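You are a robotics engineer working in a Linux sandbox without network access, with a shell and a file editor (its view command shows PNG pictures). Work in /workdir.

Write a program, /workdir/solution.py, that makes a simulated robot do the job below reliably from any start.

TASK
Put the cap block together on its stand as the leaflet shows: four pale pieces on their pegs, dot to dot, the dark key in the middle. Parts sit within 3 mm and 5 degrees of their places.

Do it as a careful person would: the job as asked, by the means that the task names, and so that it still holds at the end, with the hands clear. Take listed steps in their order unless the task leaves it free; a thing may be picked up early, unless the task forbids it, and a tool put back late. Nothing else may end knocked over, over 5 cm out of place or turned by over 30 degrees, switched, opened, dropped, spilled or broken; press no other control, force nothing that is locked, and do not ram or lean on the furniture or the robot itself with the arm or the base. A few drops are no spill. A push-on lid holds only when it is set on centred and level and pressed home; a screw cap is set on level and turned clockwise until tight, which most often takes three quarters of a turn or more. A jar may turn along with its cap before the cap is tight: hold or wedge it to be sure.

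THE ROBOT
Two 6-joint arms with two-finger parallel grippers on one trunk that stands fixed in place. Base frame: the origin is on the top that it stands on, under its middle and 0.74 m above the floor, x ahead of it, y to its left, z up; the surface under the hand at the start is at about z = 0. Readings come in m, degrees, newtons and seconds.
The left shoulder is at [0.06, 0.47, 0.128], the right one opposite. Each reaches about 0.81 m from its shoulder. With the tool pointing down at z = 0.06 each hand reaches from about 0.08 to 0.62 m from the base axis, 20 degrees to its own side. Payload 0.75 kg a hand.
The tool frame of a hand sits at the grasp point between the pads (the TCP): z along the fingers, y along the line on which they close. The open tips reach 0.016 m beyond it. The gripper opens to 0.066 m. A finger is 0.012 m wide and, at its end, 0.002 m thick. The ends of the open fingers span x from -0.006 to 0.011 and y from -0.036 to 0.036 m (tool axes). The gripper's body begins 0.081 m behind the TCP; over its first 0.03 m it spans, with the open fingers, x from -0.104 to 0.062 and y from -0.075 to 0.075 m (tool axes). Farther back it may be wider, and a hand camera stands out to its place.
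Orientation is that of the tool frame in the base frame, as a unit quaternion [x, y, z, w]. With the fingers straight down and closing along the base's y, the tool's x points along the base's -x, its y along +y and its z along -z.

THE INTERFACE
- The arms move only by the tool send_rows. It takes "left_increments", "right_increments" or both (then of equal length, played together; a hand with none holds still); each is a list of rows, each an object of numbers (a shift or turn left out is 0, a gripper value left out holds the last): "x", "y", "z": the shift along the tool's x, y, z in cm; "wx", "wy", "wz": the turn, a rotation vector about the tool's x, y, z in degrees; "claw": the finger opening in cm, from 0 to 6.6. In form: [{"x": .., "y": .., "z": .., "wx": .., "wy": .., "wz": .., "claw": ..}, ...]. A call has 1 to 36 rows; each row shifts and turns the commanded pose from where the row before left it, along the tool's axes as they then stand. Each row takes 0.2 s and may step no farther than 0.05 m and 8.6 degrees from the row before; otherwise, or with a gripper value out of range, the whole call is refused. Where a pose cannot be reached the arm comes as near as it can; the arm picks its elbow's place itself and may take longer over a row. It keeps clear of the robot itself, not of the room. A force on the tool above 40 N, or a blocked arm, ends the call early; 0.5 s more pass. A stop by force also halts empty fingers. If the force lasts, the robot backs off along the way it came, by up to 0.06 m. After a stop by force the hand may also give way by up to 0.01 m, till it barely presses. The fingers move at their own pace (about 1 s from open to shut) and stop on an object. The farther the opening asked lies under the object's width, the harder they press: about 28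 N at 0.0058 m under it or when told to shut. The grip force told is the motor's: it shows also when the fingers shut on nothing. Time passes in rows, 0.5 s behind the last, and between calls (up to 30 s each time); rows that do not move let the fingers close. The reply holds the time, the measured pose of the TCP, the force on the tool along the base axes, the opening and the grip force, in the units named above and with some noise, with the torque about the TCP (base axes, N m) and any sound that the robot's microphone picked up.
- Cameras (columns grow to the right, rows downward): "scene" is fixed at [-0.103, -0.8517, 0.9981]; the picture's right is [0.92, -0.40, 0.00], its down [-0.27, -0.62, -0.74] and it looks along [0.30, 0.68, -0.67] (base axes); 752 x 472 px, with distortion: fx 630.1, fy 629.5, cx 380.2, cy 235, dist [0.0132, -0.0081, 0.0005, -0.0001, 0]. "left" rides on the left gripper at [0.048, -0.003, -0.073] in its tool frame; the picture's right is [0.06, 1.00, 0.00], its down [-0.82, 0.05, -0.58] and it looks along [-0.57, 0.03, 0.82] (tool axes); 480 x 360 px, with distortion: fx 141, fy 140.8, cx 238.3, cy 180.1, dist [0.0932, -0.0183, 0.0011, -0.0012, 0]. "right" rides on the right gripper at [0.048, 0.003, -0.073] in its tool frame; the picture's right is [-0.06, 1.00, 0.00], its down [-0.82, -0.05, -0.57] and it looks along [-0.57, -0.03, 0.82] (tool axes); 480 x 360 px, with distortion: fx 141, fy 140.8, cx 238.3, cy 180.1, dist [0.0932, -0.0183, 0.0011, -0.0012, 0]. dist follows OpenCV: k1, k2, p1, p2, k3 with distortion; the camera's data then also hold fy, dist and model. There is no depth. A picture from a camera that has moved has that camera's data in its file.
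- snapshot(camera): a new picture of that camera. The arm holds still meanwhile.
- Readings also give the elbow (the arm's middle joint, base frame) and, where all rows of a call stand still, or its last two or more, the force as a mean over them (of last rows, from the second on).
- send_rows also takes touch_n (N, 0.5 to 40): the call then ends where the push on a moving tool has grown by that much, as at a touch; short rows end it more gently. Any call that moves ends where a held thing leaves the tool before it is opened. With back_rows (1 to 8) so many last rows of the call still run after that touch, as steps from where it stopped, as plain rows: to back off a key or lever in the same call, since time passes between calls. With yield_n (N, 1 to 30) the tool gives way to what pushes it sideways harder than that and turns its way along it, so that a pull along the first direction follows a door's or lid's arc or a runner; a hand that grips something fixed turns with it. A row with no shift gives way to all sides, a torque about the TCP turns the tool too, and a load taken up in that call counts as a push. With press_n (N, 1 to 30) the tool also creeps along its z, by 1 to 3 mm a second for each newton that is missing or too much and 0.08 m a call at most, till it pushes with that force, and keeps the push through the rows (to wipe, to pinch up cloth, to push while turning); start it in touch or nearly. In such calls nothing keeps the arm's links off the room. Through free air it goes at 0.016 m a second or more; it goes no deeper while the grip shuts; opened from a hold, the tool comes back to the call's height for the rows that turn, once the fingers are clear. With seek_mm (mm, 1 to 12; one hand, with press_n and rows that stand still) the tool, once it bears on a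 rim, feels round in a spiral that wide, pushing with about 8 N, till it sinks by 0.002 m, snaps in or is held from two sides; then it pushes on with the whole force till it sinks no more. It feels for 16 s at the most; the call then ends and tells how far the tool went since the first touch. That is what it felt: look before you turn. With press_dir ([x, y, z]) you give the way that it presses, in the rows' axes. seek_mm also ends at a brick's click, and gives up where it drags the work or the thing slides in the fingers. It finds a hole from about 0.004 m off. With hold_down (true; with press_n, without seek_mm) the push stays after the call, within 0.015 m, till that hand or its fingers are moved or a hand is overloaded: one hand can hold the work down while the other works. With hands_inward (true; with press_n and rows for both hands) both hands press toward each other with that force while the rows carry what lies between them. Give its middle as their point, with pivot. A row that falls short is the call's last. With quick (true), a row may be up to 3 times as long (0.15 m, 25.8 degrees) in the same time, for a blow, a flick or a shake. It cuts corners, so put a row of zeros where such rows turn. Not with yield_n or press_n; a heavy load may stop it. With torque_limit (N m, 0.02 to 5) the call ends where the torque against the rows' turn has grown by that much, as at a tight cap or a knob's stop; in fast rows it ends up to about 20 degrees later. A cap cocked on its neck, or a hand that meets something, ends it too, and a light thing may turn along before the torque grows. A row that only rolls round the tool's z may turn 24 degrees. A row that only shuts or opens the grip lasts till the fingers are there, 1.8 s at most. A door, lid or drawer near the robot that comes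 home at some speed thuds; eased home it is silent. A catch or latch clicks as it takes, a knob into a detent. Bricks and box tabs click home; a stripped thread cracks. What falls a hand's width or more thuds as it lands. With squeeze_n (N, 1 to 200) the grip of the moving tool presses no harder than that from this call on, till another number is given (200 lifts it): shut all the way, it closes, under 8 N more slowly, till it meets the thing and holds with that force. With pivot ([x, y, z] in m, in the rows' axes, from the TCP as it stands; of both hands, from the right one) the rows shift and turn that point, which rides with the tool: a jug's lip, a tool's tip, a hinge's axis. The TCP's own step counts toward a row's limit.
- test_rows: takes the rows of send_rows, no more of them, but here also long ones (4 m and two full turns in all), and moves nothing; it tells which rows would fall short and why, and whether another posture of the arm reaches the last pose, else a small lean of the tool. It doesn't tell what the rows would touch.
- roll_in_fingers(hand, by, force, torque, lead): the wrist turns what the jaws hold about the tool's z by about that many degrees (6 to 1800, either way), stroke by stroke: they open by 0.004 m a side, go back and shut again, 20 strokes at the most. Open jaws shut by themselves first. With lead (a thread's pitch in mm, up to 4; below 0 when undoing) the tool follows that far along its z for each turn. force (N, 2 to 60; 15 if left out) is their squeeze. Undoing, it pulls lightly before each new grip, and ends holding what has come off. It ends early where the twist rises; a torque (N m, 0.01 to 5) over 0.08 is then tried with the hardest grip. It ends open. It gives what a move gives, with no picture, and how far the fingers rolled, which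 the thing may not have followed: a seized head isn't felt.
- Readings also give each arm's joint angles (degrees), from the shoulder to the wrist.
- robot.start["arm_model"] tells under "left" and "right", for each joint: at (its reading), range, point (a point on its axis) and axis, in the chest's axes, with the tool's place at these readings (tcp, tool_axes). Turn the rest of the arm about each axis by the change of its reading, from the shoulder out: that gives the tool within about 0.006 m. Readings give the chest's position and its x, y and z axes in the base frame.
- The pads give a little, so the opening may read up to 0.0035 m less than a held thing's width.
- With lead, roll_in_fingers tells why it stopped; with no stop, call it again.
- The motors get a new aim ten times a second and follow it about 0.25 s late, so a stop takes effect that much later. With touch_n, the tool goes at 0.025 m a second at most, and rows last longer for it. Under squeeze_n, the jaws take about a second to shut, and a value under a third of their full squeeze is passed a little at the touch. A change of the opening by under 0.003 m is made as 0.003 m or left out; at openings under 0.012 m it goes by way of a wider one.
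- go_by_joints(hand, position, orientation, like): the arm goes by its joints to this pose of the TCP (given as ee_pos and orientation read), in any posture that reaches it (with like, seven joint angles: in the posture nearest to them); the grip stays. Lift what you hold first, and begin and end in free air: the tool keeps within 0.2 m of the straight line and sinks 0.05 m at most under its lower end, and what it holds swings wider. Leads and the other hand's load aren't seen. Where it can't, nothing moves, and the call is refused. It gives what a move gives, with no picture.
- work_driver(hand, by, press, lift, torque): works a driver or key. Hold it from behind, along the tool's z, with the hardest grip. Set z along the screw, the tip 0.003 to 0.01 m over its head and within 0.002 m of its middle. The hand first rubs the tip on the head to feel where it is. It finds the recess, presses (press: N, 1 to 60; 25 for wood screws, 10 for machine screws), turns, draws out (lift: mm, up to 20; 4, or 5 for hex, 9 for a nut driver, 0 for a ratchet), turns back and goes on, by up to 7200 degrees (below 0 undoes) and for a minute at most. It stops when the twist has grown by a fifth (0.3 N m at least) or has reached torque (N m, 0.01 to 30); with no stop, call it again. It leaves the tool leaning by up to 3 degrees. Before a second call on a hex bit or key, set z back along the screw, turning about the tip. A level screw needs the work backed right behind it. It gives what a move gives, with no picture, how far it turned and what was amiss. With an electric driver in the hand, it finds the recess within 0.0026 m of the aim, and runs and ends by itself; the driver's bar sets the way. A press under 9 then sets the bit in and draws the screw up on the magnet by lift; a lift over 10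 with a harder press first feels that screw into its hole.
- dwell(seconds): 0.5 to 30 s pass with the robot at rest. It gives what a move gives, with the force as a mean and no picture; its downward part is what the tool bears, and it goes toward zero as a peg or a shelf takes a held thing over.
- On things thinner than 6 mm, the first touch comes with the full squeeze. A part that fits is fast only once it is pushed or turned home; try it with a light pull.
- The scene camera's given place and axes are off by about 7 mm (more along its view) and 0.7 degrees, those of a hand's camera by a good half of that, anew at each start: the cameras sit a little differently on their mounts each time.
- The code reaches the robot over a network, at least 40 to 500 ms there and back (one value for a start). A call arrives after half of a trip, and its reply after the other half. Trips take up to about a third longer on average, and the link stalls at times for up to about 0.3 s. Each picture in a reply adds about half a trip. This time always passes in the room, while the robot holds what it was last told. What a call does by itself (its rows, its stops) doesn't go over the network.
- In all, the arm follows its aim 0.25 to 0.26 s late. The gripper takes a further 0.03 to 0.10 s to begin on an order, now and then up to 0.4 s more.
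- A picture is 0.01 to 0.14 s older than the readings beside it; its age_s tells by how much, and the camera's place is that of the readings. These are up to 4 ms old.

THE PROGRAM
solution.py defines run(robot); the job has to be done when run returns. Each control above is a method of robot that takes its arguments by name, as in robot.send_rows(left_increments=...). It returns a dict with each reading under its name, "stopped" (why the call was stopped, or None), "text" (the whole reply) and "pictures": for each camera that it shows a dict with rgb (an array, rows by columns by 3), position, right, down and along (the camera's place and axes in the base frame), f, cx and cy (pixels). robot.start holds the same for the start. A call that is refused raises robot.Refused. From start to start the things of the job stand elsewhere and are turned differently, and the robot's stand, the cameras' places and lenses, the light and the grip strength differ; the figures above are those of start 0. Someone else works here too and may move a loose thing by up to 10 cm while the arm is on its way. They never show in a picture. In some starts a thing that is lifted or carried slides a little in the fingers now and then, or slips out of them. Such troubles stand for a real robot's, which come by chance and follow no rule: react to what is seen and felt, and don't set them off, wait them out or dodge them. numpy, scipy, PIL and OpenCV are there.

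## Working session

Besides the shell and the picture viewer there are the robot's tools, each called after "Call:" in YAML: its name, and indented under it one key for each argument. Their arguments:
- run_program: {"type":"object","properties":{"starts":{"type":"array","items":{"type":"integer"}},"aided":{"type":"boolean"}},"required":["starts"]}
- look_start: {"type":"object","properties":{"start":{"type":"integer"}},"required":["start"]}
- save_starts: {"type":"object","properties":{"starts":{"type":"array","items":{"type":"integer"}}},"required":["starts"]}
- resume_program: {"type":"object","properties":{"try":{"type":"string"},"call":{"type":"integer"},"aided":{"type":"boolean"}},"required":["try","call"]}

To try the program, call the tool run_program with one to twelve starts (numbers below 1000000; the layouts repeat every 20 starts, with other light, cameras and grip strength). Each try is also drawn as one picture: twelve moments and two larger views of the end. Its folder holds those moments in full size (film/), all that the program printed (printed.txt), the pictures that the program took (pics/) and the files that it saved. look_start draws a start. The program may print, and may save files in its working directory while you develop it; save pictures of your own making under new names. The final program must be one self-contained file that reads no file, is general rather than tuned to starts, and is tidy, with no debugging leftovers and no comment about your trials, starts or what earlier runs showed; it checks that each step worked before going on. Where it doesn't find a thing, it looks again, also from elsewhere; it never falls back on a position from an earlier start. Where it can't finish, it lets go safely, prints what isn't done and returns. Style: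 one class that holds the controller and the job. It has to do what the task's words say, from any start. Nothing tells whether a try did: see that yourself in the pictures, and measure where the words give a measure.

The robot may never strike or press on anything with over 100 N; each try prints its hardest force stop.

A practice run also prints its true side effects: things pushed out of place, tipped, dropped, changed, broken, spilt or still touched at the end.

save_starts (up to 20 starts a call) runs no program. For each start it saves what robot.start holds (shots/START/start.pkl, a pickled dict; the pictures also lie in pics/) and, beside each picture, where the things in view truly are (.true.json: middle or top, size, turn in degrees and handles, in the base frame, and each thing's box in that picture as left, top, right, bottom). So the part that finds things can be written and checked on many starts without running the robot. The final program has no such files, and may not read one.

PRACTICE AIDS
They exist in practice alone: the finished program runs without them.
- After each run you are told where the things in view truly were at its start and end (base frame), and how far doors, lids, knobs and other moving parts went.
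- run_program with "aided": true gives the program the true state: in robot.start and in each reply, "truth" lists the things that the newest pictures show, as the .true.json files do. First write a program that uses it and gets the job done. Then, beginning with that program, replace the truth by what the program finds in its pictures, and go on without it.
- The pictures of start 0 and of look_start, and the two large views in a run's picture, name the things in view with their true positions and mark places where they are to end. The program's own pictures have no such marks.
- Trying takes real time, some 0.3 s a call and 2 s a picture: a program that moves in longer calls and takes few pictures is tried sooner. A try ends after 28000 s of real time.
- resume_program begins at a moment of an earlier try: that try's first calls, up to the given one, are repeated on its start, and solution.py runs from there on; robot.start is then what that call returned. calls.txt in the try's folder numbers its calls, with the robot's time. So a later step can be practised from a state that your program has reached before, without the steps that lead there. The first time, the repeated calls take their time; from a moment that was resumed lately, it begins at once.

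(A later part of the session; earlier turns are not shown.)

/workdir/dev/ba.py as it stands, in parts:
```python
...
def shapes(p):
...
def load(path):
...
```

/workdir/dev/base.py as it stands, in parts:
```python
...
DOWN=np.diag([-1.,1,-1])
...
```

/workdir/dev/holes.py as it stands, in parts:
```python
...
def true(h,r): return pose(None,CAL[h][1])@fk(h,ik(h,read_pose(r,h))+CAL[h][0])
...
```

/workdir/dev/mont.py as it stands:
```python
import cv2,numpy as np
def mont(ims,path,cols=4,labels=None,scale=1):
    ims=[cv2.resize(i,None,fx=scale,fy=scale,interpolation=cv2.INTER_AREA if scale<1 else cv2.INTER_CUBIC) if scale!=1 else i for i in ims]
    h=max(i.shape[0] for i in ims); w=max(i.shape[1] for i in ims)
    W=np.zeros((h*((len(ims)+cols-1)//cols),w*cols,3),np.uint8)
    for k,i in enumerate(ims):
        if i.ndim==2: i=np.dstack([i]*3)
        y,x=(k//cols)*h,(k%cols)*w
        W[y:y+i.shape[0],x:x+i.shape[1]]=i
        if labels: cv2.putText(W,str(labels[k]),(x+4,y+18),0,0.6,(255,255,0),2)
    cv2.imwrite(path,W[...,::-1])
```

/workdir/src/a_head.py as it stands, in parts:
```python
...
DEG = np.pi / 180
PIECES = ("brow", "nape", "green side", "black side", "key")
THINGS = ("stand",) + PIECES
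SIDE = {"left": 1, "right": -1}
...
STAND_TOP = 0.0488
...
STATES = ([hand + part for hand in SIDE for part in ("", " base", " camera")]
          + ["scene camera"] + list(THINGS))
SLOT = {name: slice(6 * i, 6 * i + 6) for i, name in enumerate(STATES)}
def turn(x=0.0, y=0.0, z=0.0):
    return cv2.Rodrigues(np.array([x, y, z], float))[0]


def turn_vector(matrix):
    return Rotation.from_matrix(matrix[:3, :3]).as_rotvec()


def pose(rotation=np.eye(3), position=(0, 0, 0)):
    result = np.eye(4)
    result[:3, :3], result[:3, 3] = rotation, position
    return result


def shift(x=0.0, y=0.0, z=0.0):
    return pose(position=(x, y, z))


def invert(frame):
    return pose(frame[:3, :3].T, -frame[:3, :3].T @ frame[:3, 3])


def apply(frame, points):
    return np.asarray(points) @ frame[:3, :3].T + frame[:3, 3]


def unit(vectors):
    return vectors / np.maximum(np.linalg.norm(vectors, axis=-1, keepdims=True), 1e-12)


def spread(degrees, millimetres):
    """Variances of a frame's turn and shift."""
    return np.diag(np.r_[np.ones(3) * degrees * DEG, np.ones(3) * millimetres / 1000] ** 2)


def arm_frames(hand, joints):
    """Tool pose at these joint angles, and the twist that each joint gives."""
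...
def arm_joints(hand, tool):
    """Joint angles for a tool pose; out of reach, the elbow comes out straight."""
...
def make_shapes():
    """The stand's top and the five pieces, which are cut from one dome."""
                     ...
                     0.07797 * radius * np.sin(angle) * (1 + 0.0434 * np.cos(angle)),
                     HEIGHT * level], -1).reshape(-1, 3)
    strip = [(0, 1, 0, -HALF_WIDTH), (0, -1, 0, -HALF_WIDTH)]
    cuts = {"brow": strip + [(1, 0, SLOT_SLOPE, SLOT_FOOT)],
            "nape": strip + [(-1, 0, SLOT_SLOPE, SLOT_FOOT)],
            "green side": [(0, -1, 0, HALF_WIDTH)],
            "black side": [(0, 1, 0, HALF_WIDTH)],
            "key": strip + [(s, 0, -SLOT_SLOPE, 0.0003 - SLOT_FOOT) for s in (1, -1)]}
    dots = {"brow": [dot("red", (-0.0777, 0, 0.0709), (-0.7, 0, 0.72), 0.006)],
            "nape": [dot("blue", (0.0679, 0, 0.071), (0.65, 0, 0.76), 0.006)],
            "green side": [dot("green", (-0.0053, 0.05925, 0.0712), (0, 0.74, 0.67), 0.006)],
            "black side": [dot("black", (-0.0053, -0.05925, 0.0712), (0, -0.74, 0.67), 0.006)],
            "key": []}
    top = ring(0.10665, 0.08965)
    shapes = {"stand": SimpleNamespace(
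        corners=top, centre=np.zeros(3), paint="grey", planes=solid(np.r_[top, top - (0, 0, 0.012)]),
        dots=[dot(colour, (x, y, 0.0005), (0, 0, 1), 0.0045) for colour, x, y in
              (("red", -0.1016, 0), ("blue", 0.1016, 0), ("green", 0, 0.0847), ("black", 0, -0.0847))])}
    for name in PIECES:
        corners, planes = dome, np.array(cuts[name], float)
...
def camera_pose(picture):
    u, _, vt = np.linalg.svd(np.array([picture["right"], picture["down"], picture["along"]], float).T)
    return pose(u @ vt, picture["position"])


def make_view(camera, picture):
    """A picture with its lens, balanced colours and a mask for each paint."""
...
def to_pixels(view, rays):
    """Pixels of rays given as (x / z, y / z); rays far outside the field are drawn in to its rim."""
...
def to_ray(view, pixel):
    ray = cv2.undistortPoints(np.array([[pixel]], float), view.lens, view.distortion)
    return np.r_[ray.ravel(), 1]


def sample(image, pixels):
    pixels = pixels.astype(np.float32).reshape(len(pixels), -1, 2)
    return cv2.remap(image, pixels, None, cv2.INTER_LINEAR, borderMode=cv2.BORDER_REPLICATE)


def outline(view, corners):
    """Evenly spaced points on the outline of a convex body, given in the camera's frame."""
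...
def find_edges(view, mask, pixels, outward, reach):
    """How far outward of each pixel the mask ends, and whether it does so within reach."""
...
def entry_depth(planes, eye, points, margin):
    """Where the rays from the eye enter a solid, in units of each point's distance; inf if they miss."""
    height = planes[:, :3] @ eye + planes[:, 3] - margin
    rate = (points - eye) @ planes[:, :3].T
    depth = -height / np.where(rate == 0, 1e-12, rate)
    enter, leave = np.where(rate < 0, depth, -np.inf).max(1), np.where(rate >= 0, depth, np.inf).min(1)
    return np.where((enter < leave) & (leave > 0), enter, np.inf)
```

```bash
cd /workdir/src; python3 - <<'E'
s=open('a_head.py').read()
s=s.replace('(-0.7, 0, 0.72)','(-0.62, 0, 0.79)').replace('(0.65, 0, 0.76)','(0.57, 0, 0.82)').replace('(0, 0.74, 0.67)','(0, 0.67, 0.74)').replace('(0, -0.74, 0.67)','(0, -0.67, 0.74)')
s+='''

def colour_name(rgb):
    red, green, blue = rgb
    if red > 1.6 * green:
        return "red"
    if blue > 1.15 * red and blue > 1.1 * green:
        return "blue"
    if green > 1.08 * red:
        return "green"
    return "black" if red < 90 else None


def slide(image, polygon):
    """Best match of a filled polygon near its place in a padded mask: score and shift in pixels."""
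    corner = np.floor(polygon.min(0)).astype(int) - 4
    size = np.ceil(polygon.max(0)).astype(int) + 5 - corner
    inner = cv2.fillPoly(np.zeros(size[::-1], np.float32), [np.int32(np.round(polygon - corner))], 1)
    rim = cv2.dilate(inner, np.ones((7, 7))) - inner
    play = size // 3
    area = cv2.warpAffine(image, np.c_[np.eye(2), play - corner], tuple(int(v) for v in size + 2 * play),
                          flags=cv2.INTER_NEAREST, borderValue=0.5)
    _, score, _, at = cv2.minMaxLoc(cv2.matchTemplate(area, inner / inner.sum() - rim / rim.sum(), cv2.TM_CCORR))
    return score, np.array(at) - play
'''
open('a_head.py','w').write(s)
E
cat > b_vision.py <<'E'


class CapBlockJob:
    """The estimator, the arms' controller and the job."""

    def __init__(self, robot):
        self.robot = robot
        self.shapes = make_shapes()
        self.random = np.random.default_rng(0)
        self.reply, self.joints = robot.start, {}
        self.command, self.sag, self.heading = {}, {}, {}
        self.value = {"scene camera": camera_pose(robot.start["pictures"]["scene"])}
        self.parent = {name: None for name in STATES}
        self.covariance = np.zeros((6 * len(STATES),) * 2)
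        self.loosen("scene camera", spread(0.7, 8))
        self.mount, self.doubted = {}, set()
        for hand in SIDE:
            tool = self.read_tool(hand)
            self.joints[hand] = arm_joints(hand, tool)
            self.mount[hand] = invert(tool) @ camera_pose(robot.start["pictures"][hand])
            self.value.update({hand: np.zeros(6), hand + " base": pose(), hand + " camera": self.mount[hand]})
            self.parent[hand + " camera"] = hand
            self.loosen(hand, np.diag((np.array([1, 0.6, 0.8, 4, 3, 3]) * DEG) ** 2))
            self.loosen(hand + " base", spread(0.4, np.array([6, 6, 2])))
            self.loosen(hand + " camera", spread(0.4, 4))

    # ---- What is believed -------------------------------------------------------------------

    def read_tool(self, hand):
        return pose(Rotation.from_quat(self.reply[hand + "_orientation"]).as_matrix(), self.reply[hand + "_ee_pos"])

    def opening(self, hand):
        return self.reply[hand + "_grip_width"]

    def pivot(self, name):
        """The point of a frame about which its uncertainty turns."""
        if name.endswith("base"):
            return np.array([0.06, 0.47 * SIDE[name.split()[0]], 0.0])
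        return self.shapes[name].centre if name in THINGS else np.zeros(3)

    def frame(self, name):
        """A frame's pose in the base frame, and its twist for a unit of each filter state."""
        if name is None:
            return pose(), np.zeros((6, len(self.covariance)))
        if name in SIDE:
            above, twists = self.frame(name + " base")
            tool, twists[:, SLOT[name]] = arm_frames(name, self.joints[name] + self.value[name])
            return above @ tool, twists
        above, twists = self.frame(self.parent[name])
        place, axes = above @ self.value[name], above[:3, :3]
        lever = np.cross(apply(place, self.pivot(name)), axes.T).T
        twists[:, SLOT[name]] = np.block([[axes, np.zeros((3, 3))], [lever, axes]])
        return place, twists

    def where(self, name):
        return self.frame(name)[0]

    def known(self):
        return [name for name in THINGS if name in self.value]

    def held(self, hand):
        return next((name for name in PIECES if self.parent[name] == hand), None)

    def loosen(self, name, variance):
        self.covariance = self.covariance.copy()
        self.covariance[SLOT[name], SLOT[name]] += variance

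    def assume(self, name, parent, place, variance):
        """Forgets what was known of a thing and starts anew from this pose."""
        self.parent[name], self.value[name] = parent, place
        keep = np.ones(len(self.covariance))
        keep[SLOT[name]] = 0
        self.covariance = self.covariance * np.outer(keep, keep)
        self.loosen(name, variance)

    def attach(self, name, parent):
        """Lets a thing ride with another frame from now on."""
        place, twists = self.frame(name)
        above, carried = self.frame(parent)
        self.parent[name], self.value[name] = parent, invert(above) @ place
        change = np.eye(len(self.covariance))
        change[SLOT[name]] = np.linalg.solve(self.frame(name)[1][:, SLOT[name]], twists - carried)
        self.covariance = change @ self.covariance @ change.T

    def belief(self):
        return dict(self.value), dict(self.parent), self.covariance

    def restore(self, belief):
        self.value, self.parent, self.covariance = dict(belief[0]), dict(belief[1]), belief[2]

    def correct(self, values, state):
        """Sets the believed values to these, corrected by a filter state."""
        for name, value in values.items():
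            step = state[SLOT[name]]
            if name in SIDE:
                self.value[name] = value + step
            else:
                centre = apply(value, self.pivot(name))
                self.value[name] = pose(turn(*step[:3]), centre + step[3:]) @ shift(*-centre) @ value

    # ---- Seeing -----------------------------------------------------------------------------

    def take_view(self, camera):
        picture = self.robot.snapshot(camera=camera)["pictures"][camera]
        view = make_view(camera, picture)
        if camera in SIDE:
            joints = arm_joints(camera, camera_pose(picture) @ invert(self.mount[camera]))
            self.joints[camera] = joints
            self.loosen(camera, np.eye(6) * (0.03 * DEG) ** 2)
            tips = apply(invert(self.value[camera + " camera"]),
                         [(0.008, s * self.opening(camera) / 2, 0.016) for s in (-1, 1)])
            for tip, out in zip(to_pixels(view, tips[:, :2] / tips[:, 2:]), (-1, 1)):
                finger = tip + np.array([(0, 0), (300, 0), (300, 250), (100, 250)]) * (out, 1)
                cv2.fillPoly(view.covered, [np.int32(finger)], 1)
            view.covered = cv2.dilate(view.covered, np.ones((17, 17)))
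        return view

    def in_sight(self, view, name, points, pixels, margin=0.002):
        """Which of a thing's points no finger hides, and no other thing hides or blends with."""
        free = sample(view.covered, pixels)[:, 0] == 0
        if view.camera in SIDE:
            free |= np.abs(apply(invert(self.where(view.camera)), points)[:, 1]) < self.opening(view.camera) / 2 + 0.004
        eye = self.where(view.camera + " camera")[:3, 3]
        for other in set(self.known()) - {name}:
            inward = invert(self.where(other))
            depth = entry_depth(self.shapes[other].planes, apply(inward, eye), apply(inward, points), abs(margin))
            blends = margin > 0 and self.shapes[other].paint == self.shapes[name].paint
            free &= depth > (1e6 if blends else 1)
        return free

    def visible_dots(self, view, name):
        """A thing's dots that face the camera, each with its pixel and its radius in pixels."""
        place, result = self.where(name), []
        local = invert(self.where(view.camera + " camera")) @ place
        for mark in self.shapes[name].dots:
            centre = apply(local, mark.centre)
            if centre[2] > 0.02 and local[:3, :3] @ mark.normal @ unit(centre) < -0.35:
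                pixel = to_pixels(view, centre[None, :2] / centre[2])
                inside = np.all((pixel > 2) & (pixel < np.array(view.covered.shape[::-1]) - 3))
                if inside and self.in_sight(view, name, apply(place, mark.centre[None]), pixel, -0.001)[0]:
                    result.append((mark, pixel, mark.radius * view.f / centre[2]))
        return result

    def match(self, view, name, limit):
        """Compares a thing's outline with the picture: misses in pixels, their noise and their gradients."""
        shape = self.shapes[name]
        (camera, camera_twists), (place, twists) = self.frame(view.camera + " camera"), self.frame(name)
        twists, local, mask = twists - camera_twists, invert(camera) @ place, view.masks[shape.paint]
        parts = [(shape.corners, mask, 0.002)]
        if limit <= 4:
            parts += [(mark.corners, 1 - mask, -0.001) for mark, _, size in self.visible_dots(view, name) if size > 4]
        result = SimpleNamespace(misses=[], noise=[], gradients=[], tested=0, hits=0, seen=0.0, reach=0.0)
        for corners, mask, margin in parts:
            line = outline(view, apply(local, corners))
            if line is None or not line.inside.any():
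                continue
            points, depth = apply(camera, line.points), line.points[:, 2]
            usable = line.inside & self.in_sight(view, name, points, line.pixels, margin)
            if not usable.any():
                continue
            push = np.c_[line.normals, -(line.normals * line.rays).sum(1)] * (line.scale / depth)[:, None]
            push = push @ camera[:3, :3].T
            gradients = np.c_[np.cross(points, push), push] @ twists
            doubt = np.sqrt(((gradients[usable] @ self.covariance) * gradients[usable]).sum(1).mean())
            reach = min(limit, max(3.0, 3 * doubt))
            misses, found = find_edges(view, mask, line.pixels, line.outward, reach)
            misses += 0.12 if shape.paint == "dark" else -0.1
            found &= usable & (sample(view.covered, line.pixels + line.outward * misses[:, None])[:, 0]
                               <= sample(view.covered, line.pixels)[:, 0])
            noise = np.hypot(max(0.4, (reach - 2) / 3), 0.0002 * line.scale / depth)
            result.misses.append(misses[found])
            result.noise.append(noise[found])
            result.gradients.append(gradients[found])
            if margin > 0:
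                result.tested, result.seen, result.reach = usable.sum(), usable.mean(), reach
                result.hits = (found & (np.abs(misses) < 2.5 * noise)).sum()
        result.share = result.hits / max(result.tested, 1)
        return result

    def fit(self, view, names, state=None):
        """Corrects the belief by a picture, from coarse to fine, and tells how well each thing matched."""
        values, identity = dict(self.value), np.eye(len(self.covariance))
        state = np.zeros(len(identity)) if state is None else state
        limit, fine_rounds, covariance = 40.0, 0, self.covariance
        while True:
            self.correct(values, state)
            matches = {name: self.match(view, name, limit) for name in names}
            if fine_rounds == 2 or not any(m.misses for m in matches.values()):
                self.covariance = (covariance + covariance.T) / 2
                return matches
            misses, noise, gradients = (np.concatenate(sum((getattr(m, key) for m in matches.values()), []))
                                        for key in ("misses", "noise", "gradients"))
            wanted = misses + gradients @ state
            for _ in range(4):
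                weighted = gradients.T / (noise ** 2 + (wanted - gradients @ state) ** 2)
                covariance = np.linalg.solve(identity + self.covariance @ weighted @ gradients, self.covariance)
                state = covariance @ weighted @ wanted
            fine_rounds += limit <= 3
            limit = max(3.0, 0.72 * max(m.reach for m in matches.values()))

    def fit_widely(self, view, names, tries):
        """Fits from several starting points within the uncertainty, until all the things match."""
        before, best = self.belief(), None
        for attempt in range(tries):
            state = self.random.multivariate_normal(np.zeros(len(before[2])), before[2], check_valid="ignore")
            self.restore(before)
            matches = self.fit(view, names, state * (attempt > 0))
            hits, tested = (sum(getattr(m, key) for m in matches.values()) for key in ("hits", "tested"))
            if best is None or hits > best[0]:
                best = hits, self.belief(), matches
            if hits >= 0.7 * tested:
                break
        self.restore(best[1])
        return best[2]

    def guesses(self, view, name):
        """Poses on the table at which a thing would explain an unclaimed patch of its paint, best first."""
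        shape, camera = self.shapes[name], self.where(view.camera + " camera")
        inward, unknown = invert(camera), view.covered.copy()
        for other in set(self.known()) - self.doubted - {name}:
            line = outline(view, apply(inward @ self.where(other), self.shapes[other].corners))
            if line and (self.shapes[other].paint == shape.paint or self.parent[other] in SIDE):
                cv2.fillPoly(unknown, [np.int32(line.pixels + 2 * line.outward)], 1)
        image = np.where(unknown > 0, np.float32(0.5), view.masks[shape.paint])
        patches = cv2.morphologyEx(np.uint8(image == 1), cv2.MORPH_OPEN, np.ones((3, 3)))
        _, _, boxes, middles = cv2.connectedComponentsWithStats(patches)
        found = []
        for pixel, yaw in product(middles[1:][boxes[1:, 4] > 50], np.arange(0, 360, 15) * DEG):
            rotation, height = turn(z=yaw), STAND_TOP if name == "stand" else shape.centre[2]
            for last in (False, True):
                ray = camera[:3, :3] @ to_ray(view, pixel)
                centre = camera[:3, 3] + ray * (height - camera[2, 3]) / min(ray[2], -1e-6)
                place = pose(rotation, centre) @ shift(*-shape.centre)
                line = outline(view, apply(inward @ place, shape.corners))
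                if not (line and -0.1 < centre[0] < 0.7 and abs(centre[1]) < 0.6):
                    break
                score, move = slide(image, line.pixels)
                pixel = pixel + move
                if score < 0.35:
                    break
                if last:
                    found.append((score, place))
        return [place for _, place in sorted(found, key=lambda item: -item[0])]

    def search(self, view, name):
        """Looks for a thing all over the picture; the belief changes only if it is found."""
        before, best = self.belief(), None
        for place in self.guesses(view, name)[:10]:
            self.restore(before)
            self.assume(name, None, place, spread(np.array([0.02, 0.02, 10]), np.array([12, 12, 0.1])))
            match = self.fit(view, [name])[name]
            right = [colour_name(sample(view.balanced, pixel)[0, 0]) == mark.colour
                     for mark, pixel, _ in self.visible_dots(view, name)]
            identified = name == "key" or np.mean(right or [0]) > 0.6
            if identified and match.share > 0.7 and match.seen > 0.45 and (best is None or match.hits > best[0]):
                best = match.hits, self.belief()
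        self.restore(best[1] if best else before)
        return best is not None

    def observe(self, camera):
        """Takes a picture and updates the belief; returns the things that it confirms."""
        view, before = self.take_view(camera), self.belief()
        names = [name for name in self.known() if name not in self.doubted]
        uncalibrated = camera in SIDE and np.diag(self.covariance)[SLOT[camera]].max() > (2 * DEG) ** 2
        matches = self.fit_widely(view, names, 12 if uncalibrated else 1)
        strays = {name for name, m in matches.items() if m.tested >= 15 and m.share < 0.55}
        if strays:
            self.restore(before)
            matches = self.fit(view, [name for name in names if name not in strays])
        confirmed = {name for name, m in matches.items() if m.tested >= 15 and m.share >= 0.55}
        for name in THINGS:
            if (name not in self.value or name in (strays | self.doubted) - {"stand"}) and self.search(view, name):
                confirmed.add(name)
                self.doubted.discard(name)
        return confirmed
E
cat > ../dev/off.py <<'E'
import sys,time,pickle,json,os
src=''.join(open('/workdir/src/'+f).read() for f in sorted(os.listdir('/workdir/src')) if f.endswith('.py') and f[0] in 'abcd')
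exec(compile(src,'sol','exec'))
from mont import mont
np.set_printoptions(precision=4,suppress=True,linewidth=200)
def truth_poses(things,shapes):
    out={};k=0
    for t in things:
        nm=t['name'].split()[0]
        if nm=='cap': continue
        if nm=='side': nm=['green side','black side'][k]; k+=1
        if nm=='block': nm='key'
        c=shapes[nm].centre*[1,1,0]
        out[nm]=pose(turn(z=(t['yaw']+90)*DEG),t['centre'][:2]+[0])@shift(*-c)
    return out
def err(job,nm,W):
    P=job.where(nm); c=job.shapes[nm].centre
    y=turn_vector(invert(W)@P)[2]/DEG
    if nm=='key': y=(y+90)%180-90
    return np.r_[(apply(P,c)-apply(W,c))*1000,y].round(1)
def overlay(job,view,scale=1):
    im=cv2.resize(view.rgb.astype(np.uint8),None,fx=scale,fy=scale,interpolation=cv2.INTER_CUBIC)
    I=invert(job.where(view.camera+' camera'))
    for nm in job.known():
        for V in [job.shapes[nm].corners]+[m.corners for m,_,_ in job.visible_dots(view,nm)]:
            l=outline(view,apply(I@job.where(nm),V))
            if l: cv2.polylines(im,[np.int32(((l.pixels+0.5)*scale-0.5)*16)],True,(255,0,255) if nm not in job.doubted else (0,255,255),1,cv2.LINE_AA,4)
    cs,_=cv2.findContours(np.uint8(view.covered>0),cv2.RETR_LIST,cv2.CHAIN_APPROX_SIMPLE)
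    cv2.polylines(im,[c*scale for c in cs],True,(0,120,0),1)
    return im
class Fake:
    def __init__(s,start): s.start=start; s.pic=None
    def snapshot(s,camera): return {'pictures':{camera:s.pic}}
def see(job,cam,pic,r=None):
    job.robot.pic=pic
    if r is not None: job.reply=r
    out=job.observe(cam)
    return out,job.take_view(cam)
E
cat > ../dev/t4.py <<'E'
from off import *
ims=[]
for s in map(int,sys.argv[1:]) if len(sys.argv)>1 else range(20):
    st=pickle.load(open(f'../shots/{s}/start.pkl','rb')); job=CapBlockJob(Fake(st)); t=time.time()
    tr=truth_poses(json.load(open(f'../shots/{s}/pics/000_scene.true.json'))['things'],job.shapes)
    ok,v=see(job,'scene',st['pictures']['scene']); ims.append(overlay(job,v))
    print(s,round(time.time()-t,1),'stand' in ok and job.where('stand')[:3,3].round(3),{n:tuple(err(job,n,tr[n])[[0,1,3]].round().astype(int).tolist()) for n in PIECES if n in ok})
    if os.environ.get('H'):
      for h in SIDE:
        t=time.time(); ok,v=see(job,h,st['pictures'][h]); ims.append(overlay(job,v))
        print('   ',h,round(time.time()-t,1),'stand' in ok and job.where('stand')[:3,3].round(3),{n:tuple(err(job,n,tr[n])[[0,1,3]].round().astype(int).tolist()) for n in PIECES if n in ok})
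mont(ims[:12],'../v/a.png',3,scale=0.8)
E
cd ../dev; OMP_NUM_THREADS=1 python3 t4.py
```

```text
0 3.8 False {'brow': (-1, 10, 1), 'green side': (0, 11, 1), 'black side': (-2, 13, 0)}
1 3.5 False {'brow': (-6, 5, -1), 'nape': (-8, 6, 0), 'black side': (-5, 5, -1), 'key': (-7, 5, 0)}
2 5.5 [0.183 0.064 0.049] {'brow': (1, -4, 0), 'key': (-2, -5, 2)}
3 2.9 False {'brow': (7, -12, 0), 'black side': (9, -11, 0), 'key': (8, -12, 1)}
4 3.5 False {'brow': (-11, 0, 1), 'green side': (-8, 1, 0), 'key': (-14, -1, -1)}
5 4.0 False {'key': (0, 18, 1)}
6 3.9 [ 0.19  -0.031  0.049] {'brow': (5, -2, 0), 'nape': (7, -2, 0), 'green side': (6, 0, 1), 'black side': (5, -2, 0), 'key': (4, -1, 1)}
7 6.5 False {'nape': (0, -16, -1), 'black side': (1, -14, 0), 'key': (1, -14, 0)}
8 3.4 False {}
9 2.7 False {'brow': (0, 13, 1), 'black side': (1, 15, 0), 'key': (1, 13, -2)}
10 2.4 [0.275 0.009 0.049] {'nape': (-6, -12, 1), 'black side': (-12, -13, 0)}
11 3.4 False {'brow': (33, -12, 0), 'nape': (37, -20, 0), 'key': (34, -14, -1)}
12 4.5 [0.233 0.013 0.049] {'green side': (0, -7, 0), 'key': (-1, -7, 2)}
13 2.9 False {}
14 5.1 [0.319 0.027 0.049] {'brow': (-14, 7, -1), 'nape': (-18, 6, 0), 'black side': (-12, 6, -1), 'key': (-14, 5, -1)}
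15 4.1 False {'nape': (17, 1, 2), 'black side': (8, 4, 1), 'key': (10, 2, 3)}
16 3.1 False {'brow': (17, 10, 0), 'key': (21, 11, -1)}
17 3.5 [ 0.292 -0.088  0.049] {'brow': (7, -8, 0), 'nape': (9, -10, 0), 'green side': (9, -8, 0), 'black side': (7, -7, 0)}
18 4.1 False {'brow': (-8, 3, 0), 'key': (-12, 1, -1)}
19 5.5 [0.23  0.023 0.049] {'brow': (-4, 2, 1), 'green side': (-3, 1, 0), 'key': (-5, 3, 0)}
```

```bash
cd /workdir/dev; cat > t5.py <<'E'
from off import *
s=int(sys.argv[1]); D=pickle.load(open(f'../runs/004_start{s}/log.pkl','rb')); L=D['log']
st=pickle.load(open(f'../shots/{s}/start.pkl','rb')); job=CapBlockJob(Fake(st)); tr=truth_poses(D['truth'],job.shapes)
ims=[]
orig=job.fit
last={}
def fit(view,names,state=None):
    m=orig(view,names,state)
    if len(names)>1: last['m']=m
    return m
job.fit=fit
for i,e in enumerate(L):
    if i and i%int(sys.argv[2])!=1 and sys.argv[2]!='1': continue
    t=time.time(); ok,v=see(job,e.get('h') or 'scene',e['pic'],e.get('r'))
    print(i,e.get('h'),round(time.time()-t,1),{n[:2]:f'{m.hits}/{m.tested}' for n,m in last.get('m',{}).items() if m.tested},sorted(n[:2] for n in ok))
    ims.append(overlay(job,v))
for n in PIECES: print(n,err(job,n,tr[n]))
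print(job.where('stand')[:3,3],turn_vector(job.where('stand'))/DEG)
for h in SIDE: print(h,job.value[h]/DEG,np.sqrt(np.diag(job.covariance)[SLOT[h]])/DEG,(job.value[h+' camera'][:3,3]-job.mount[h][:3,3])*1000)
mont([ims[0][56:416,136:616]]+ims[1:12],'../v/a.png',4,scale=0.9)
E
export OMP_NUM_THREADS=1; python3 t5.py 1 4;python3 t5.py 8 3
```

```text
0 None 4.1 {} ['bl', 'br', 'ke', 'na', 'st']
1 left 0.9 {'st': '107/120', 'br': '52/54', 'ke': '27/27'} ['br', 'ke', 'st']
5 left 0.8 {'st': '121/130', 'na': '27/29', 'ke': '39/47'} ['ke', 'na', 'st']
9 left 0.7 {'st': '121/123', 'br': '16/17', 'ke': '20/22'} ['br', 'ke', 'st']
13 left 0.6 {'st': '52/52', 'br': '95/95', 'ke': '40/52'} ['br', 'ke', 'st']
17 left 0.5 {'st': '52/59', 'br': '44/51', 'na': '24/27', 'bl': '93/93', 'ke': '21/23'} ['bl', 'br', 'ke', 'na', 'st']
21 left 0.6 {'st': '43/53', 'br': '35/38', 'na': '24/28', 'bl': '94/94', 'ke': '20/23'} ['bl', 'br', 'ke', 'na', 'st']
25 right 0.7 {'st': '59/62', 'br': '52/53', 'na': '3/5', 'ke': '34/47'} ['br', 'ke', 'st']
29 right 0.9 {'st': '117/122', 'br': '73/73', 'bl': '22/23', 'ke': '39/47'} ['bl', 'br', 'ke', 'st']
33 right 0.3 {'st': '77/82', 'br': '23/27', 'na': '77/78', 'bl': '21/24'} ['bl', 'br', 'na', 'st']
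37 right 0.7 {'st': '47/52', 'br': '1/1', 'na': '66/66', 'ke': '25/30'} ['ke', 'na', 'st']
41 right 0.9 {'na': '91/91', 'ke': '45/51'} ['ke', 'na']
45 right 1.0 {'st': '86/91', 'br': '6/7', 'bl': '36/36'} ['bl', 'gr', 'st']
49 right 0.1 {'st': '53/56', 'br': '20/21', 'gr': '6/6', 'bl': '14/15', 'ke': '49/75'} ['bl', 'br', 'ke', 'st']
brow [-2.5  1.1  0.  -0.2]
nape [-1.   1.   0.1 -0.3]
green side [-1.6  1.4 -0.  -0.3]
black side [-2.7  1.   0.1 -0.3]
key [-1.5  1.4 -0.1  0.8]
[0.3328 0.0214 0.0487] [-0.0186 -0.0104  0.2322]
left [-0.5766 -0.0279  0.2119  2.1767 -1.0716  1.3472] [0.4615 0.1097 0.0976 0.0644 0.0859 0.4017] [-6.8704 -3.3807  0.8849]
right [ 0.5192  0.2474 -0.2702 -1.6391 -1.007   1.087 ] [0.4578 0.1089 0.0903 0.066  0.0716 0.3958] [-1.8987  0.6156 -0.1141]
0 None 3.9 {} ['br', 'gr', 'ke', 'st']
1 left 1.7 {'st': '99/104', 'br': '18/18', 'gr': '28/28', 'ke': '59/59'} ['br', 'gr', 'ke', 'st']
4 left 1.0 {'st': '94/98', 'gr': '16/22', 'ke': '59/75'} ['gr', 'ke', 'st']
7 left 1.1 {'st': '94/101', 'gr': '17/25', 'ke': '86/92'} ['gr', 'ke', 'st']
10 left 1.7 {'st': '68/70', 'br': '66/72', 'gr': '31/31', 'ke': '17/24'} ['br', 'gr', 'ke', 'st']
13 left 1.3 {'st': '36/36', 'br': '77/78', 'ke': '35/38'} ['br', 'ke', 'st']
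16 left 1.6 {'st': '44/47', 'br': '83/83', 'ke': '48/59'} ['br', 'ke', 'st']
19 left 1.4 {'br': '64/65', 'ke': '27/29'} ['bl', 'br', 'ke']
22 left 0.6 {'br': '30/32', 'bl': '89/92', 'ke': '26/32'} ['bl', 'br', 'ke']
25 left 0.6 {'st': '67/70', 'gr': '35/41', 'ke': '64/77'} ['gr', 'ke', 'st']
28 left 0.6 {'st': '66/68', 'br': '23/23', 'gr': '28/35', 'ke': '71/72'} ['br', 'gr', 'ke', 'st']
31 right 0.7 {'st': '129/135', 'gr': '9/9', 'ke': '44/46'} ['ke', 'st']
34 right 0.6 {'st': '26/26', 'br': '60/62', 'gr': '1/1', 'bl': '87/91', 'ke': '52/56'} ['bl', 'br', 'ke', 'st']
37 right 0.6 {'st': '91/98', 'br': '50/50', 'gr': '6/6', 'bl': '45/47', 'ke': '30/37'} ['bl', 'br', 'ke', 'st']
40 right 0.8 {'st': '44/50', 'br': '13/15', 'gr': '40/41', 'bl': '34/40', 'ke': '22/38'} ['bl', 'br', 'gr', 'ke', 'na', 'st']
43 right 0.1 {'st': '2/2', 'na': '82/85', 'gr': '15/15'} ['gr', 'na']
46 right 0.1 {'st': '28/31', 'br': '2/3', 'na': '84/84', 'gr': '42/44', 'bl': '19/21', 'ke': '24/26'} ['bl', 'gr', 'ke', 'na', 'st']
49 right 0.1 {'st': '59/62', 'na': '43/45', 'gr': '89/92', 'ke': '17/18'} ['gr', 'ke', 'na', 'st']
52 right 0.1 {'st': '60/67', 'na': '62/62', 'gr': '109/109'} ['gr', 'na', 'st']
brow [  3.3 -11.2   0.   -0.7]
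nape [ -6.9 -12.4  -0.   -1.6]
green side [ -4.7 -10.6   0.   -1.3]
black side [  5.9 -10.3  -0.1  -0.8]
key [  0.6 -13.1   0.   -1.5]
[ 0.2831 -0.0908  0.0488] [ 0.0008 -0.0062 -1.1328]
left [ 0.2073 -0.4482 -0.286   3.6708 -3.1818  0.4489] [0.456  0.1191 0.0839 0.0693 0.0798 0.3966] [ 2.6871  1.28   -4.436 ]
right [-0.1631  0.0063  0.2275 -3.3911 -0.3871 -3.4989] [0.4594 0.1122 0.0722 0.0542 0.0705 0.387 ] [-0.8575  6.0349  1.5813]
```

View /workdir/v/a.png

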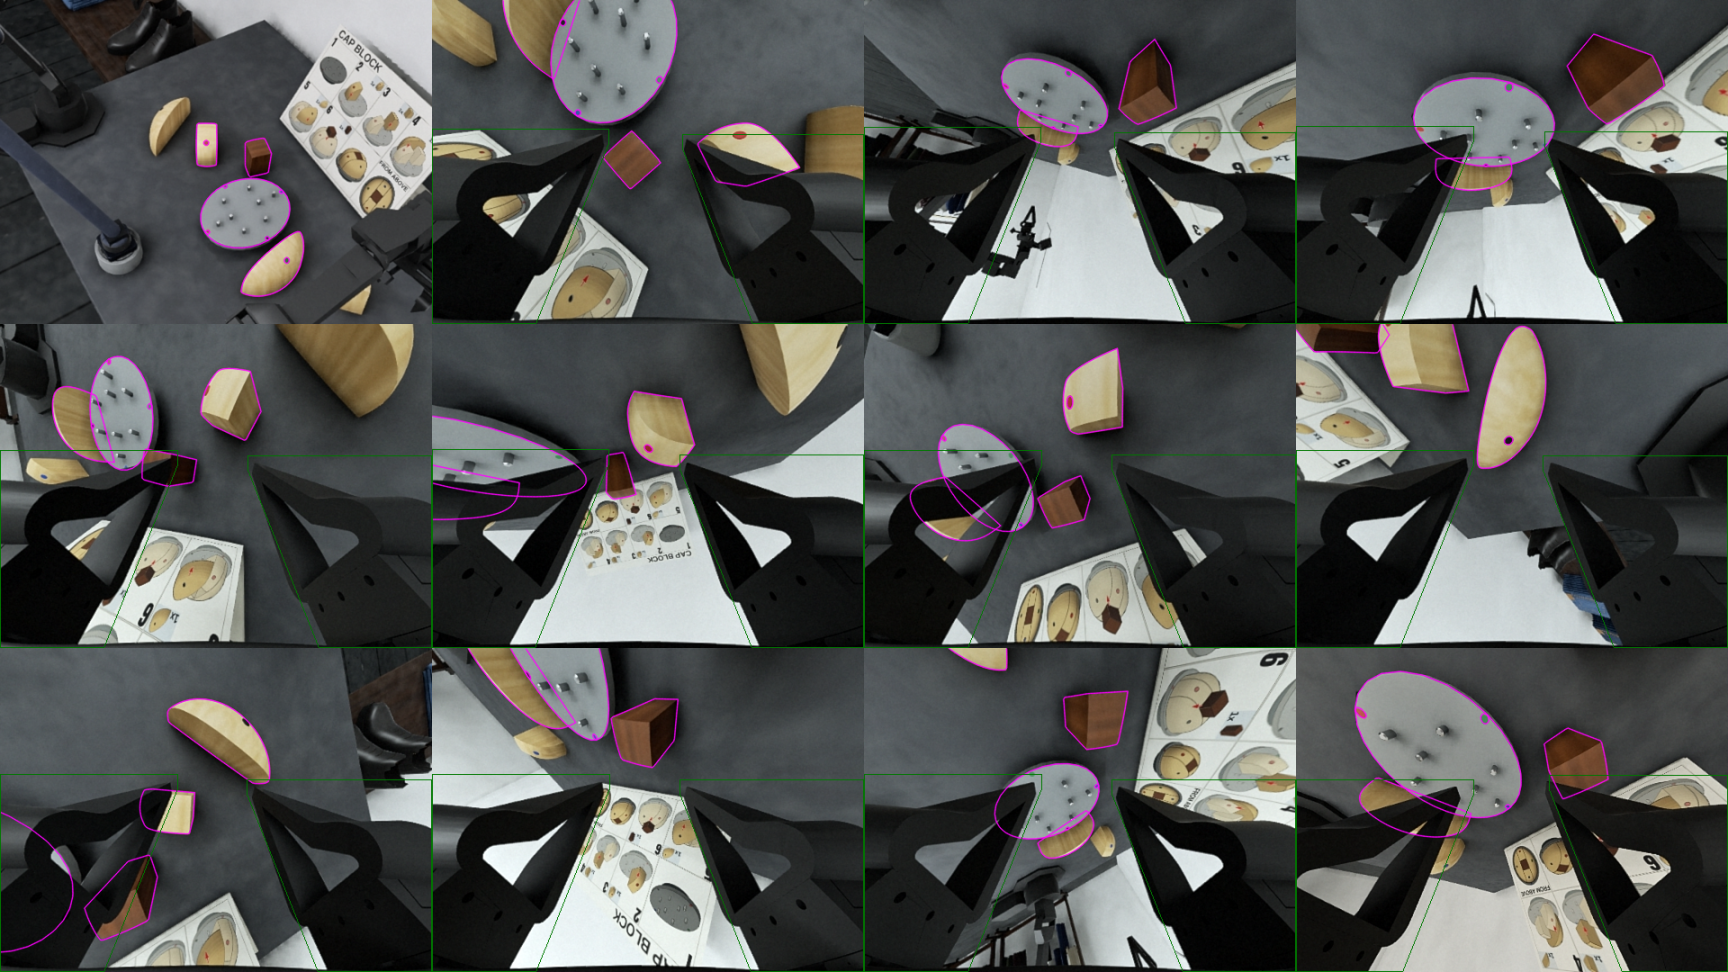

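```bash
cd /workdir/dev; cat > t6.py <<'E'
from off import *
for s in (1,8):
    D=pickle.load(open(f'../runs/004_start{s}/log.pkl','rb')); L=D['log']
    st=pickle.load(open(f'../shots/{s}/start.pkl','rb')); job=CapBlockJob(Fake(st)); tr=truth_poses(D['truth'],job.shapes)
    job.search0=job.search
    for i,e in enumerate(L):
        if i==0: job.search=job.search0
        elif len(job.known())<6 and i%4: job.search=lambda v,n:False
        else: job.search=job.search0
        ok,v=see(job,e.get('h') or 'scene',e['pic'],e.get('r'))
    pickle.dump((job.belief(),job.mount),open(f'belief{s}.pkl','wb'))
    W=job.where('key'); 
    if abs(turn_vector(invert(W)@tr['key'])[2])>1.5: W=W@pose(turn(z=np.pi))
    b=job.belief(); dots={}
    for i,e in enumerate(L[1:],1):
        job.restore(b); job.robot.pic=e['pic']; job.reply=e['r']; v=job.take_view(e['h']); job.loosen(e['h'],np.eye(6)*(0.1*DEG)**2)
        b2=job.belief(); out=[]
        for flip in (0,1):
            job.restore(b2); job.assume('key',None,W@pose(turn(z=np.pi*flip)),spread(np.array([.02,.02,1]),np.array([1,1,.1])))
            m=job.fit(v,job.known())['key']
            if m.tested<20: break
            r=np.concatenate(m.misses); out.append((np.minimum(r**2,1).mean().round(3),m.hits,m.tested))
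        if out:
            c=apply(invert(job.where('key')),job.where(e['h']+' camera')[:3,3])
            print(s,i,c.round(2),[tuple(map(float,o)) for o in out])
E
export OMP_NUM_THREADS=1; python3 t6.py
```

```text
1 2 [-0.14 -0.1   0.18] [(0.414, 20.0, 38.0), (0.437, 20.0, 38.0)]
1 3 [-0.14 -0.16  0.25] [(0.135, 44.0, 45.0), (0.172, 44.0, 45.0)]
1 4 [-0.18 -0.27  0.18] [(0.272, 20.0, 25.0), (0.285, 20.0, 25.0)]
1 5 [-0.11 -0.22  0.2 ] [(0.162, 30.0, 41.0), (0.17, 33.0, 42.0)]
1 6 [-0.11 -0.32  0.2 ] [(0.114, 21.0, 23.0), (0.243, 21.0, 23.0)]
1 8 [-0.01 -0.31  0.2 ] [(0.193, 19.0, 21.0), (0.209, 19.0, 20.0)]
1 9 [-0.02 -0.24  0.21] [(0.089, 21.0, 22.0), (0.127, 20.0, 22.0)]
1 10 [-0.26 -0.02  0.23] [(0.207, 39.0, 45.0), (0.26, 38.0, 45.0)]
1 11 [-0.34 -0.07  0.21] [(0.417, 27.0, 37.0), (0.48, 27.0, 37.0)]
1 12 [-0.37 -0.13  0.2 ] [(0.285, 23.0, 28.0), (0.313, 23.0, 28.0)]
1 13 [-0.22 -0.12  0.21] [(0.214, 43.0, 52.0), (0.286, 39.0, 52.0)]
1 14 [-0.25 -0.17  0.23] [(0.217, 43.0, 54.0), (0.227, 42.0, 53.0)]
1 15 [-0.2  -0.21  0.19] [(0.156, 42.0, 51.0), (0.184, 41.0, 52.0)]
1 16 [-0.15 -0.16  0.22] [(0.315, 15.0, 21.0), (0.231, 16.0, 20.0)]
1 17 [-0.46 -0.18  0.23] [(0.055, 23.0, 23.0), (0.223, 22.0, 23.0)]
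1 18 [-0.53 -0.12  0.22] [(0.208, 25.0, 27.0), (0.258, 24.0, 27.0)]
1 21 [-0.48 -0.33  0.2 ] [(0.341, 17.0, 22.0), (0.347, 19.0, 22.0)]
1 24 [-0.16 -0.31  0.19] [(0.327, 21.0, 29.0), (0.239, 22.0, 29.0)]
1 25 [-0.09 -0.24  0.17] [(0.096, 31.0, 47.0), (0.148, 35.0, 47.0)]
1 27 [-0.06 -0.31  0.18] [(0.211, 32.0, 35.0), (0.267, 30.0, 35.0)]
1 28 [-0.   -0.3   0.21] [(0.152, 34.0, 38.0), (0.13, 35.0, 38.0)]
1 29 [-0.01 -0.23  0.21] [(0.177, 42.0, 47.0), (0.22, 37.0, 47.0)]
1 30 [ 0.08 -0.25  0.2 ] [(0.107, 31.0, 35.0), (0.127, 32.0, 36.0)]
1 31 [ 0.05 -0.16  0.23] [(0.218, 23.0, 25.0), (0.201, 23.0, 24.0)]
1 32 [ 0.13 -0.12  0.19] [(0.096, 38.0, 63.0), (0.074, 38.0, 62.0)]
1 34 [ 0.16 -0.32  0.24] [(0.145, 47.0, 52.0), (0.229, 47.0, 52.0)]
1 35 [ 0.18 -0.44  0.21] [(0.151, 40.0, 46.0), (0.183, 41.0, 46.0)]
1 36 [ 0.25 -0.38  0.23] [(0.119, 27.0, 31.0), (0.119, 27.0, 31.0)]
1 37 [ 0.31 -0.37  0.25] [(0.09, 26.0, 29.0), (0.15, 24.0, 29.0)]
1 38 [ 0.3  -0.31  0.24] [(0.141, 34.0, 36.0), (0.134, 34.0, 36.0)]
1 41 [ 0.01 -0.25  0.18] [(0.152, 46.0, 51.0), (0.141, 47.0, 51.0)]
1 43 [ 0.2  -0.22  0.26] [(0.158, 60.0, 79.0), (0.147, 68.0, 79.0)]
1 44 [ 0.28 -0.27  0.18] [(0.211, 30.0, 34.0), (0.244, 29.0, 34.0)]
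1 46 [ 0.16 -0.16  0.25] [(0.18, 44.0, 62.0), (0.221, 41.0, 62.0)]
1 47 [-0.02 -0.17  0.21] [(0.163, 65.0, 69.0), (0.166, 61.0, 69.0)]
1 48 [ 0.06 -0.13  0.2 ] [(0.205, 63.0, 75.0), (0.247, 66.0, 75.0)]
1 49 [ 0.15 -0.05  0.19] [(0.183, 49.0, 75.0), (0.238, 52.0, 76.0)]
8 1 [0.03 0.03 0.24] [(0.035, 59.0, 59.0), (0.058, 59.0, 59.0)]
8 2 [0.11 0.08 0.2 ] [(0.163, 38.0, 54.0), (0.148, 40.0, 55.0)]
8 3 [0.03 0.1  0.25] [(0.036, 60.0, 60.0), (0.089, 60.0, 60.0)]
8 4 [0.09 0.14 0.23] [(0.121, 58.0, 74.0), (0.205, 60.0, 75.0)]
8 5 [0.12 0.19 0.19] [(0.144, 54.0, 67.0), (0.205, 55.0, 67.0)]
8 6 [0.03 0.26 0.19] [(0.163, 32.0, 38.0), (0.148, 33.0, 39.0)]
8 7 [-0.01  0.16  0.2 ] [(0.08, 90.0, 92.0), (0.187, 88.0, 92.0)]
8 8 [-0.12  0.16  0.21] [(0.118, 46.0, 52.0), (0.174, 45.0, 52.0)]
8 9 [-0.07  0.1   0.25] [(0.122, 47.0, 52.0), (0.128, 48.0, 52.0)]
8 10 [0.16 0.02 0.24] [(0.018, 20.0, 26.0), (0.02, 17.0, 24.0)]
8 11 [0.11 0.17 0.27] [(0.109, 65.0, 71.0), (0.188, 64.0, 72.0)]
8 12 [0.14 0.24 0.25] [(0.209, 46.0, 58.0), (0.315, 46.0, 59.0)]
8 13 [0.04 0.26 0.18] [(0.106, 39.0, 40.0), (0.158, 39.0, 39.0)]
8 14 [0.05 0.19 0.26] [(0.149, 40.0, 43.0), (0.145, 42.0, 44.0)]
8 15 [0.07 0.12 0.25] [(0.136, 38.0, 51.0), (0.16, 39.0, 51.0)]
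8 16 [0.09 0.05 0.23] [(0.133, 46.0, 58.0), (0.173, 48.0, 59.0)]
8 17 [0.25 0.1  0.23] [(0.126, 38.0, 49.0), (0.122, 39.0, 49.0)]
8 18 [0.27 0.17 0.26] [(0.048, 43.0, 55.0), (0.069, 42.0, 55.0)]
8 19 [0.18 0.28 0.23] [(0.088, 27.0, 29.0), (0.057, 29.0, 29.0)]
8 21 [0.13 0.22 0.25] [(0.315, 25.0, 34.0), (0.388, 23.0, 33.0)]
8 22 [0.11 0.14 0.24] [(0.126, 26.0, 32.0), (0.193, 25.0, 32.0)]
8 23 [0.2  0.2  0.22] [(0.261, 25.0, 33.0), (0.267, 24.0, 32.0)]
8 24 [ 0.12 -0.    0.25] [(0.096, 51.0, 65.0), (0.136, 50.0, 66.0)]
8 25 [0.11 0.07 0.21] [(0.139, 62.0, 77.0), (0.133, 64.0, 77.0)]
8 26 [0.04 0.05 0.25] [(0.014, 64.0, 64.0), (0.047, 64.0, 64.0)]
8 27 [0.07 0.17 0.2 ] [(0.163, 55.0, 70.0), (0.224, 57.0, 70.0)]
8 28 [0.04 0.1  0.25] [(0.039, 71.0, 72.0), (0.117, 71.0, 72.0)]
8 29 [-0.03  0.18  0.19] [(0.108, 63.0, 64.0), (0.111, 59.0, 64.0)]
8 30 [-0.07  0.1   0.23] [(0.114, 62.0, 66.0), (0.131, 63.0, 66.0)]
8 31 [-0.02  0.1   0.23] [(0.068, 43.0, 44.0), (0.12, 44.0, 44.0)]
8 32 [-0.01  0.26  0.2 ] [(0.084, 48.0, 58.0), (0.114, 48.0, 58.0)]
8 33 [-0.05  0.18  0.23] [(0.254, 40.0, 46.0), (0.242, 42.0, 46.0)]
8 34 [-0.14  0.16  0.19] [(0.097, 51.0, 56.0), (0.144, 50.0, 55.0)]
8 35 [-0.21  0.12  0.19] [(0.044, 40.0, 41.0), (0.12, 41.0, 42.0)]
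8 36 [-0.12  0.09  0.22] [(0.128, 47.0, 52.0), (0.165, 47.0, 50.0)]
8 37 [-0.17  0.05  0.22] [(0.113, 28.0, 33.0), (0.114, 28.0, 33.0)]
8 38 [-0.2  -0.03  0.19] [(0.284, 33.0, 54.0), (0.327, 29.0, 52.0)]
8 39 [-0.11  0.02  0.22] [(0.105, 45.0, 51.0), (0.152, 46.0, 51.0)]
8 40 [-0.4  -0.09  0.21] [(0.437, 27.0, 39.0), (0.467, 22.0, 38.0)]
8 46 [-0.44 -0.17  0.2 ] [(0.209, 23.0, 27.0), (0.25, 23.0, 26.0)]
8 51 [-0.41  0.07  0.18] [(0.533, 12.0, 20.0), (0.53, 10.0, 20.0)]
```

```bash
cd /workdir/dev; cat > t7.py <<'E'
from off import *
s=1
L=[e for e in pickle.load(open(f'../runs/005_start1/log.pkl','rb'))['log'] if 'pic' in e]
st=pickle.load(open(f'../shots/{s}/start.pkl','rb')); job=CapBlockJob(Fake(st))
b,job.mount=pickle.load(open('belief1.pkl','rb')); job.restore(b); ims=[]
def show(tag):
    R=invert(job.where('left'))@job.where('brow'); W=job.where('brow')
    m=job.match(v,'brow',3)
    print(tag,'in hand',(apply(R,[-0.055,0,0])*1000).round(2),(turn_vector(R[:3,:3]@DOWN)/DEG).round(2),'world',(apply(W,[-0.055,0,0])*1000).round(2),(turn_vector(W)/DEG).round(2),m.hits,m.tested,[np.sqrt(np.mean(x**2)).round(2) for x in m.misses],[np.mean(x).round(2) for x in m.misses])
for e in L:
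    if e['h']!='left': continue
    job.loosen('left',np.eye(6)*(0.1*DEG)**2)
    if e['tag']=='grip':
        job.robot.pic=e['pic']; job.take_view('left'); job.attach('brow','left')
    if job.parent['brow']=='left': job.loosen('brow',spread(3,3))
    ok,v=see(job,'left',e['pic'],e['r']); show(e['tag']); ims.append(overlay(job,v,2)[60:620,200:760])
    if job.parent['brow']=='left': print(np.sqrt(np.diag(job.covariance)[SLOT['brow']])/[DEG,DEG,DEG,.001,.001,.001])
    print(job.value['left']/DEG)
mont(ims,'../v/a.png',3)
E
export OMP_NUM_THREADS=1; python3 t7.py
```

```text
pre in hand [ -2.93  -2.1  137.21] [ 0.77 -0.08 -0.28] world [397.46 184.31   0.01] [ 0.01  0.   38.83] 85 85 [np.float64(0.13), np.float64(0.29)] [np.float64(0.05), np.float64(0.27)]
[-0.648  -0.1697  0.3574  2.0722 -1.2143  1.0475]
at in hand [-2.84 -2.02 52.42] [ 0.92 -0.01 -0.26] world [397.47 184.28   0.01] [ 0.   0.  38.8] 164 167 [np.float64(0.21), np.float64(1.07)] [np.float64(-0.02), np.float64(1.02)]
[-0.5744 -0.2076  0.3319  1.9987 -1.2433  1.1349]
grip in hand [-2.73 -0.14 49.94] [ 0.81  0.35 -0.04] world [396.18 185.54   0.31] [-0.21  0.27 38.58] 168 171 [np.float64(0.29), np.float64(1.24)] [np.float64(0.01), np.float64(0.99)]
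[0.1264 0.1    0.4018 0.085  0.0946 0.1815]
[-0.5709 -0.208   0.3199  1.9998 -1.2523  1.1354]
up in hand [-2.73 -0.14 49.98] [ 0.83  0.38 -0.06] world [396.38 185.76 131.01] [ 1.34  1.28 38.71] 151 170 [np.float64(0.62), np.float64(1.26)] [np.float64(0.1), np.float64(1.0)]
[0.1347 0.1004 0.4048 0.0854 0.0958 0.1821]
[-0.6092 -0.3245  0.3942  2.0508 -1.1485  1.1308]
over in hand [-2.75 -0.12 49.96] [ 0.79  0.35 -0.  ] world [279.98 100.81 152.76] [ 1.31  1.53 -0.24] 148 171 [np.float64(0.65), np.float64(1.26)] [np.float64(0.09), np.float64(1.02)]
[0.1479 0.1019 0.4038 0.0854 0.0983 0.1842]
[-0.6496 -0.2413  0.2539  2.0409 -1.1263  1.1213]
tilt in hand [-2.39 -0.12 50.14] [ 0.85  0.52 -0.11] world [279.71  33.   219.4 ] [-69.45   1.41  -0.12] 152 171 [np.float64(0.37), np.float64(1.2)] [np.float64(-0.01), np.float64(0.96)]
[0.1405 0.0991 0.4017 0.0852 0.0971 0.182 ]
[-0.6524 -0.2423  0.2565  2.0413 -1.1286  1.1209]
```

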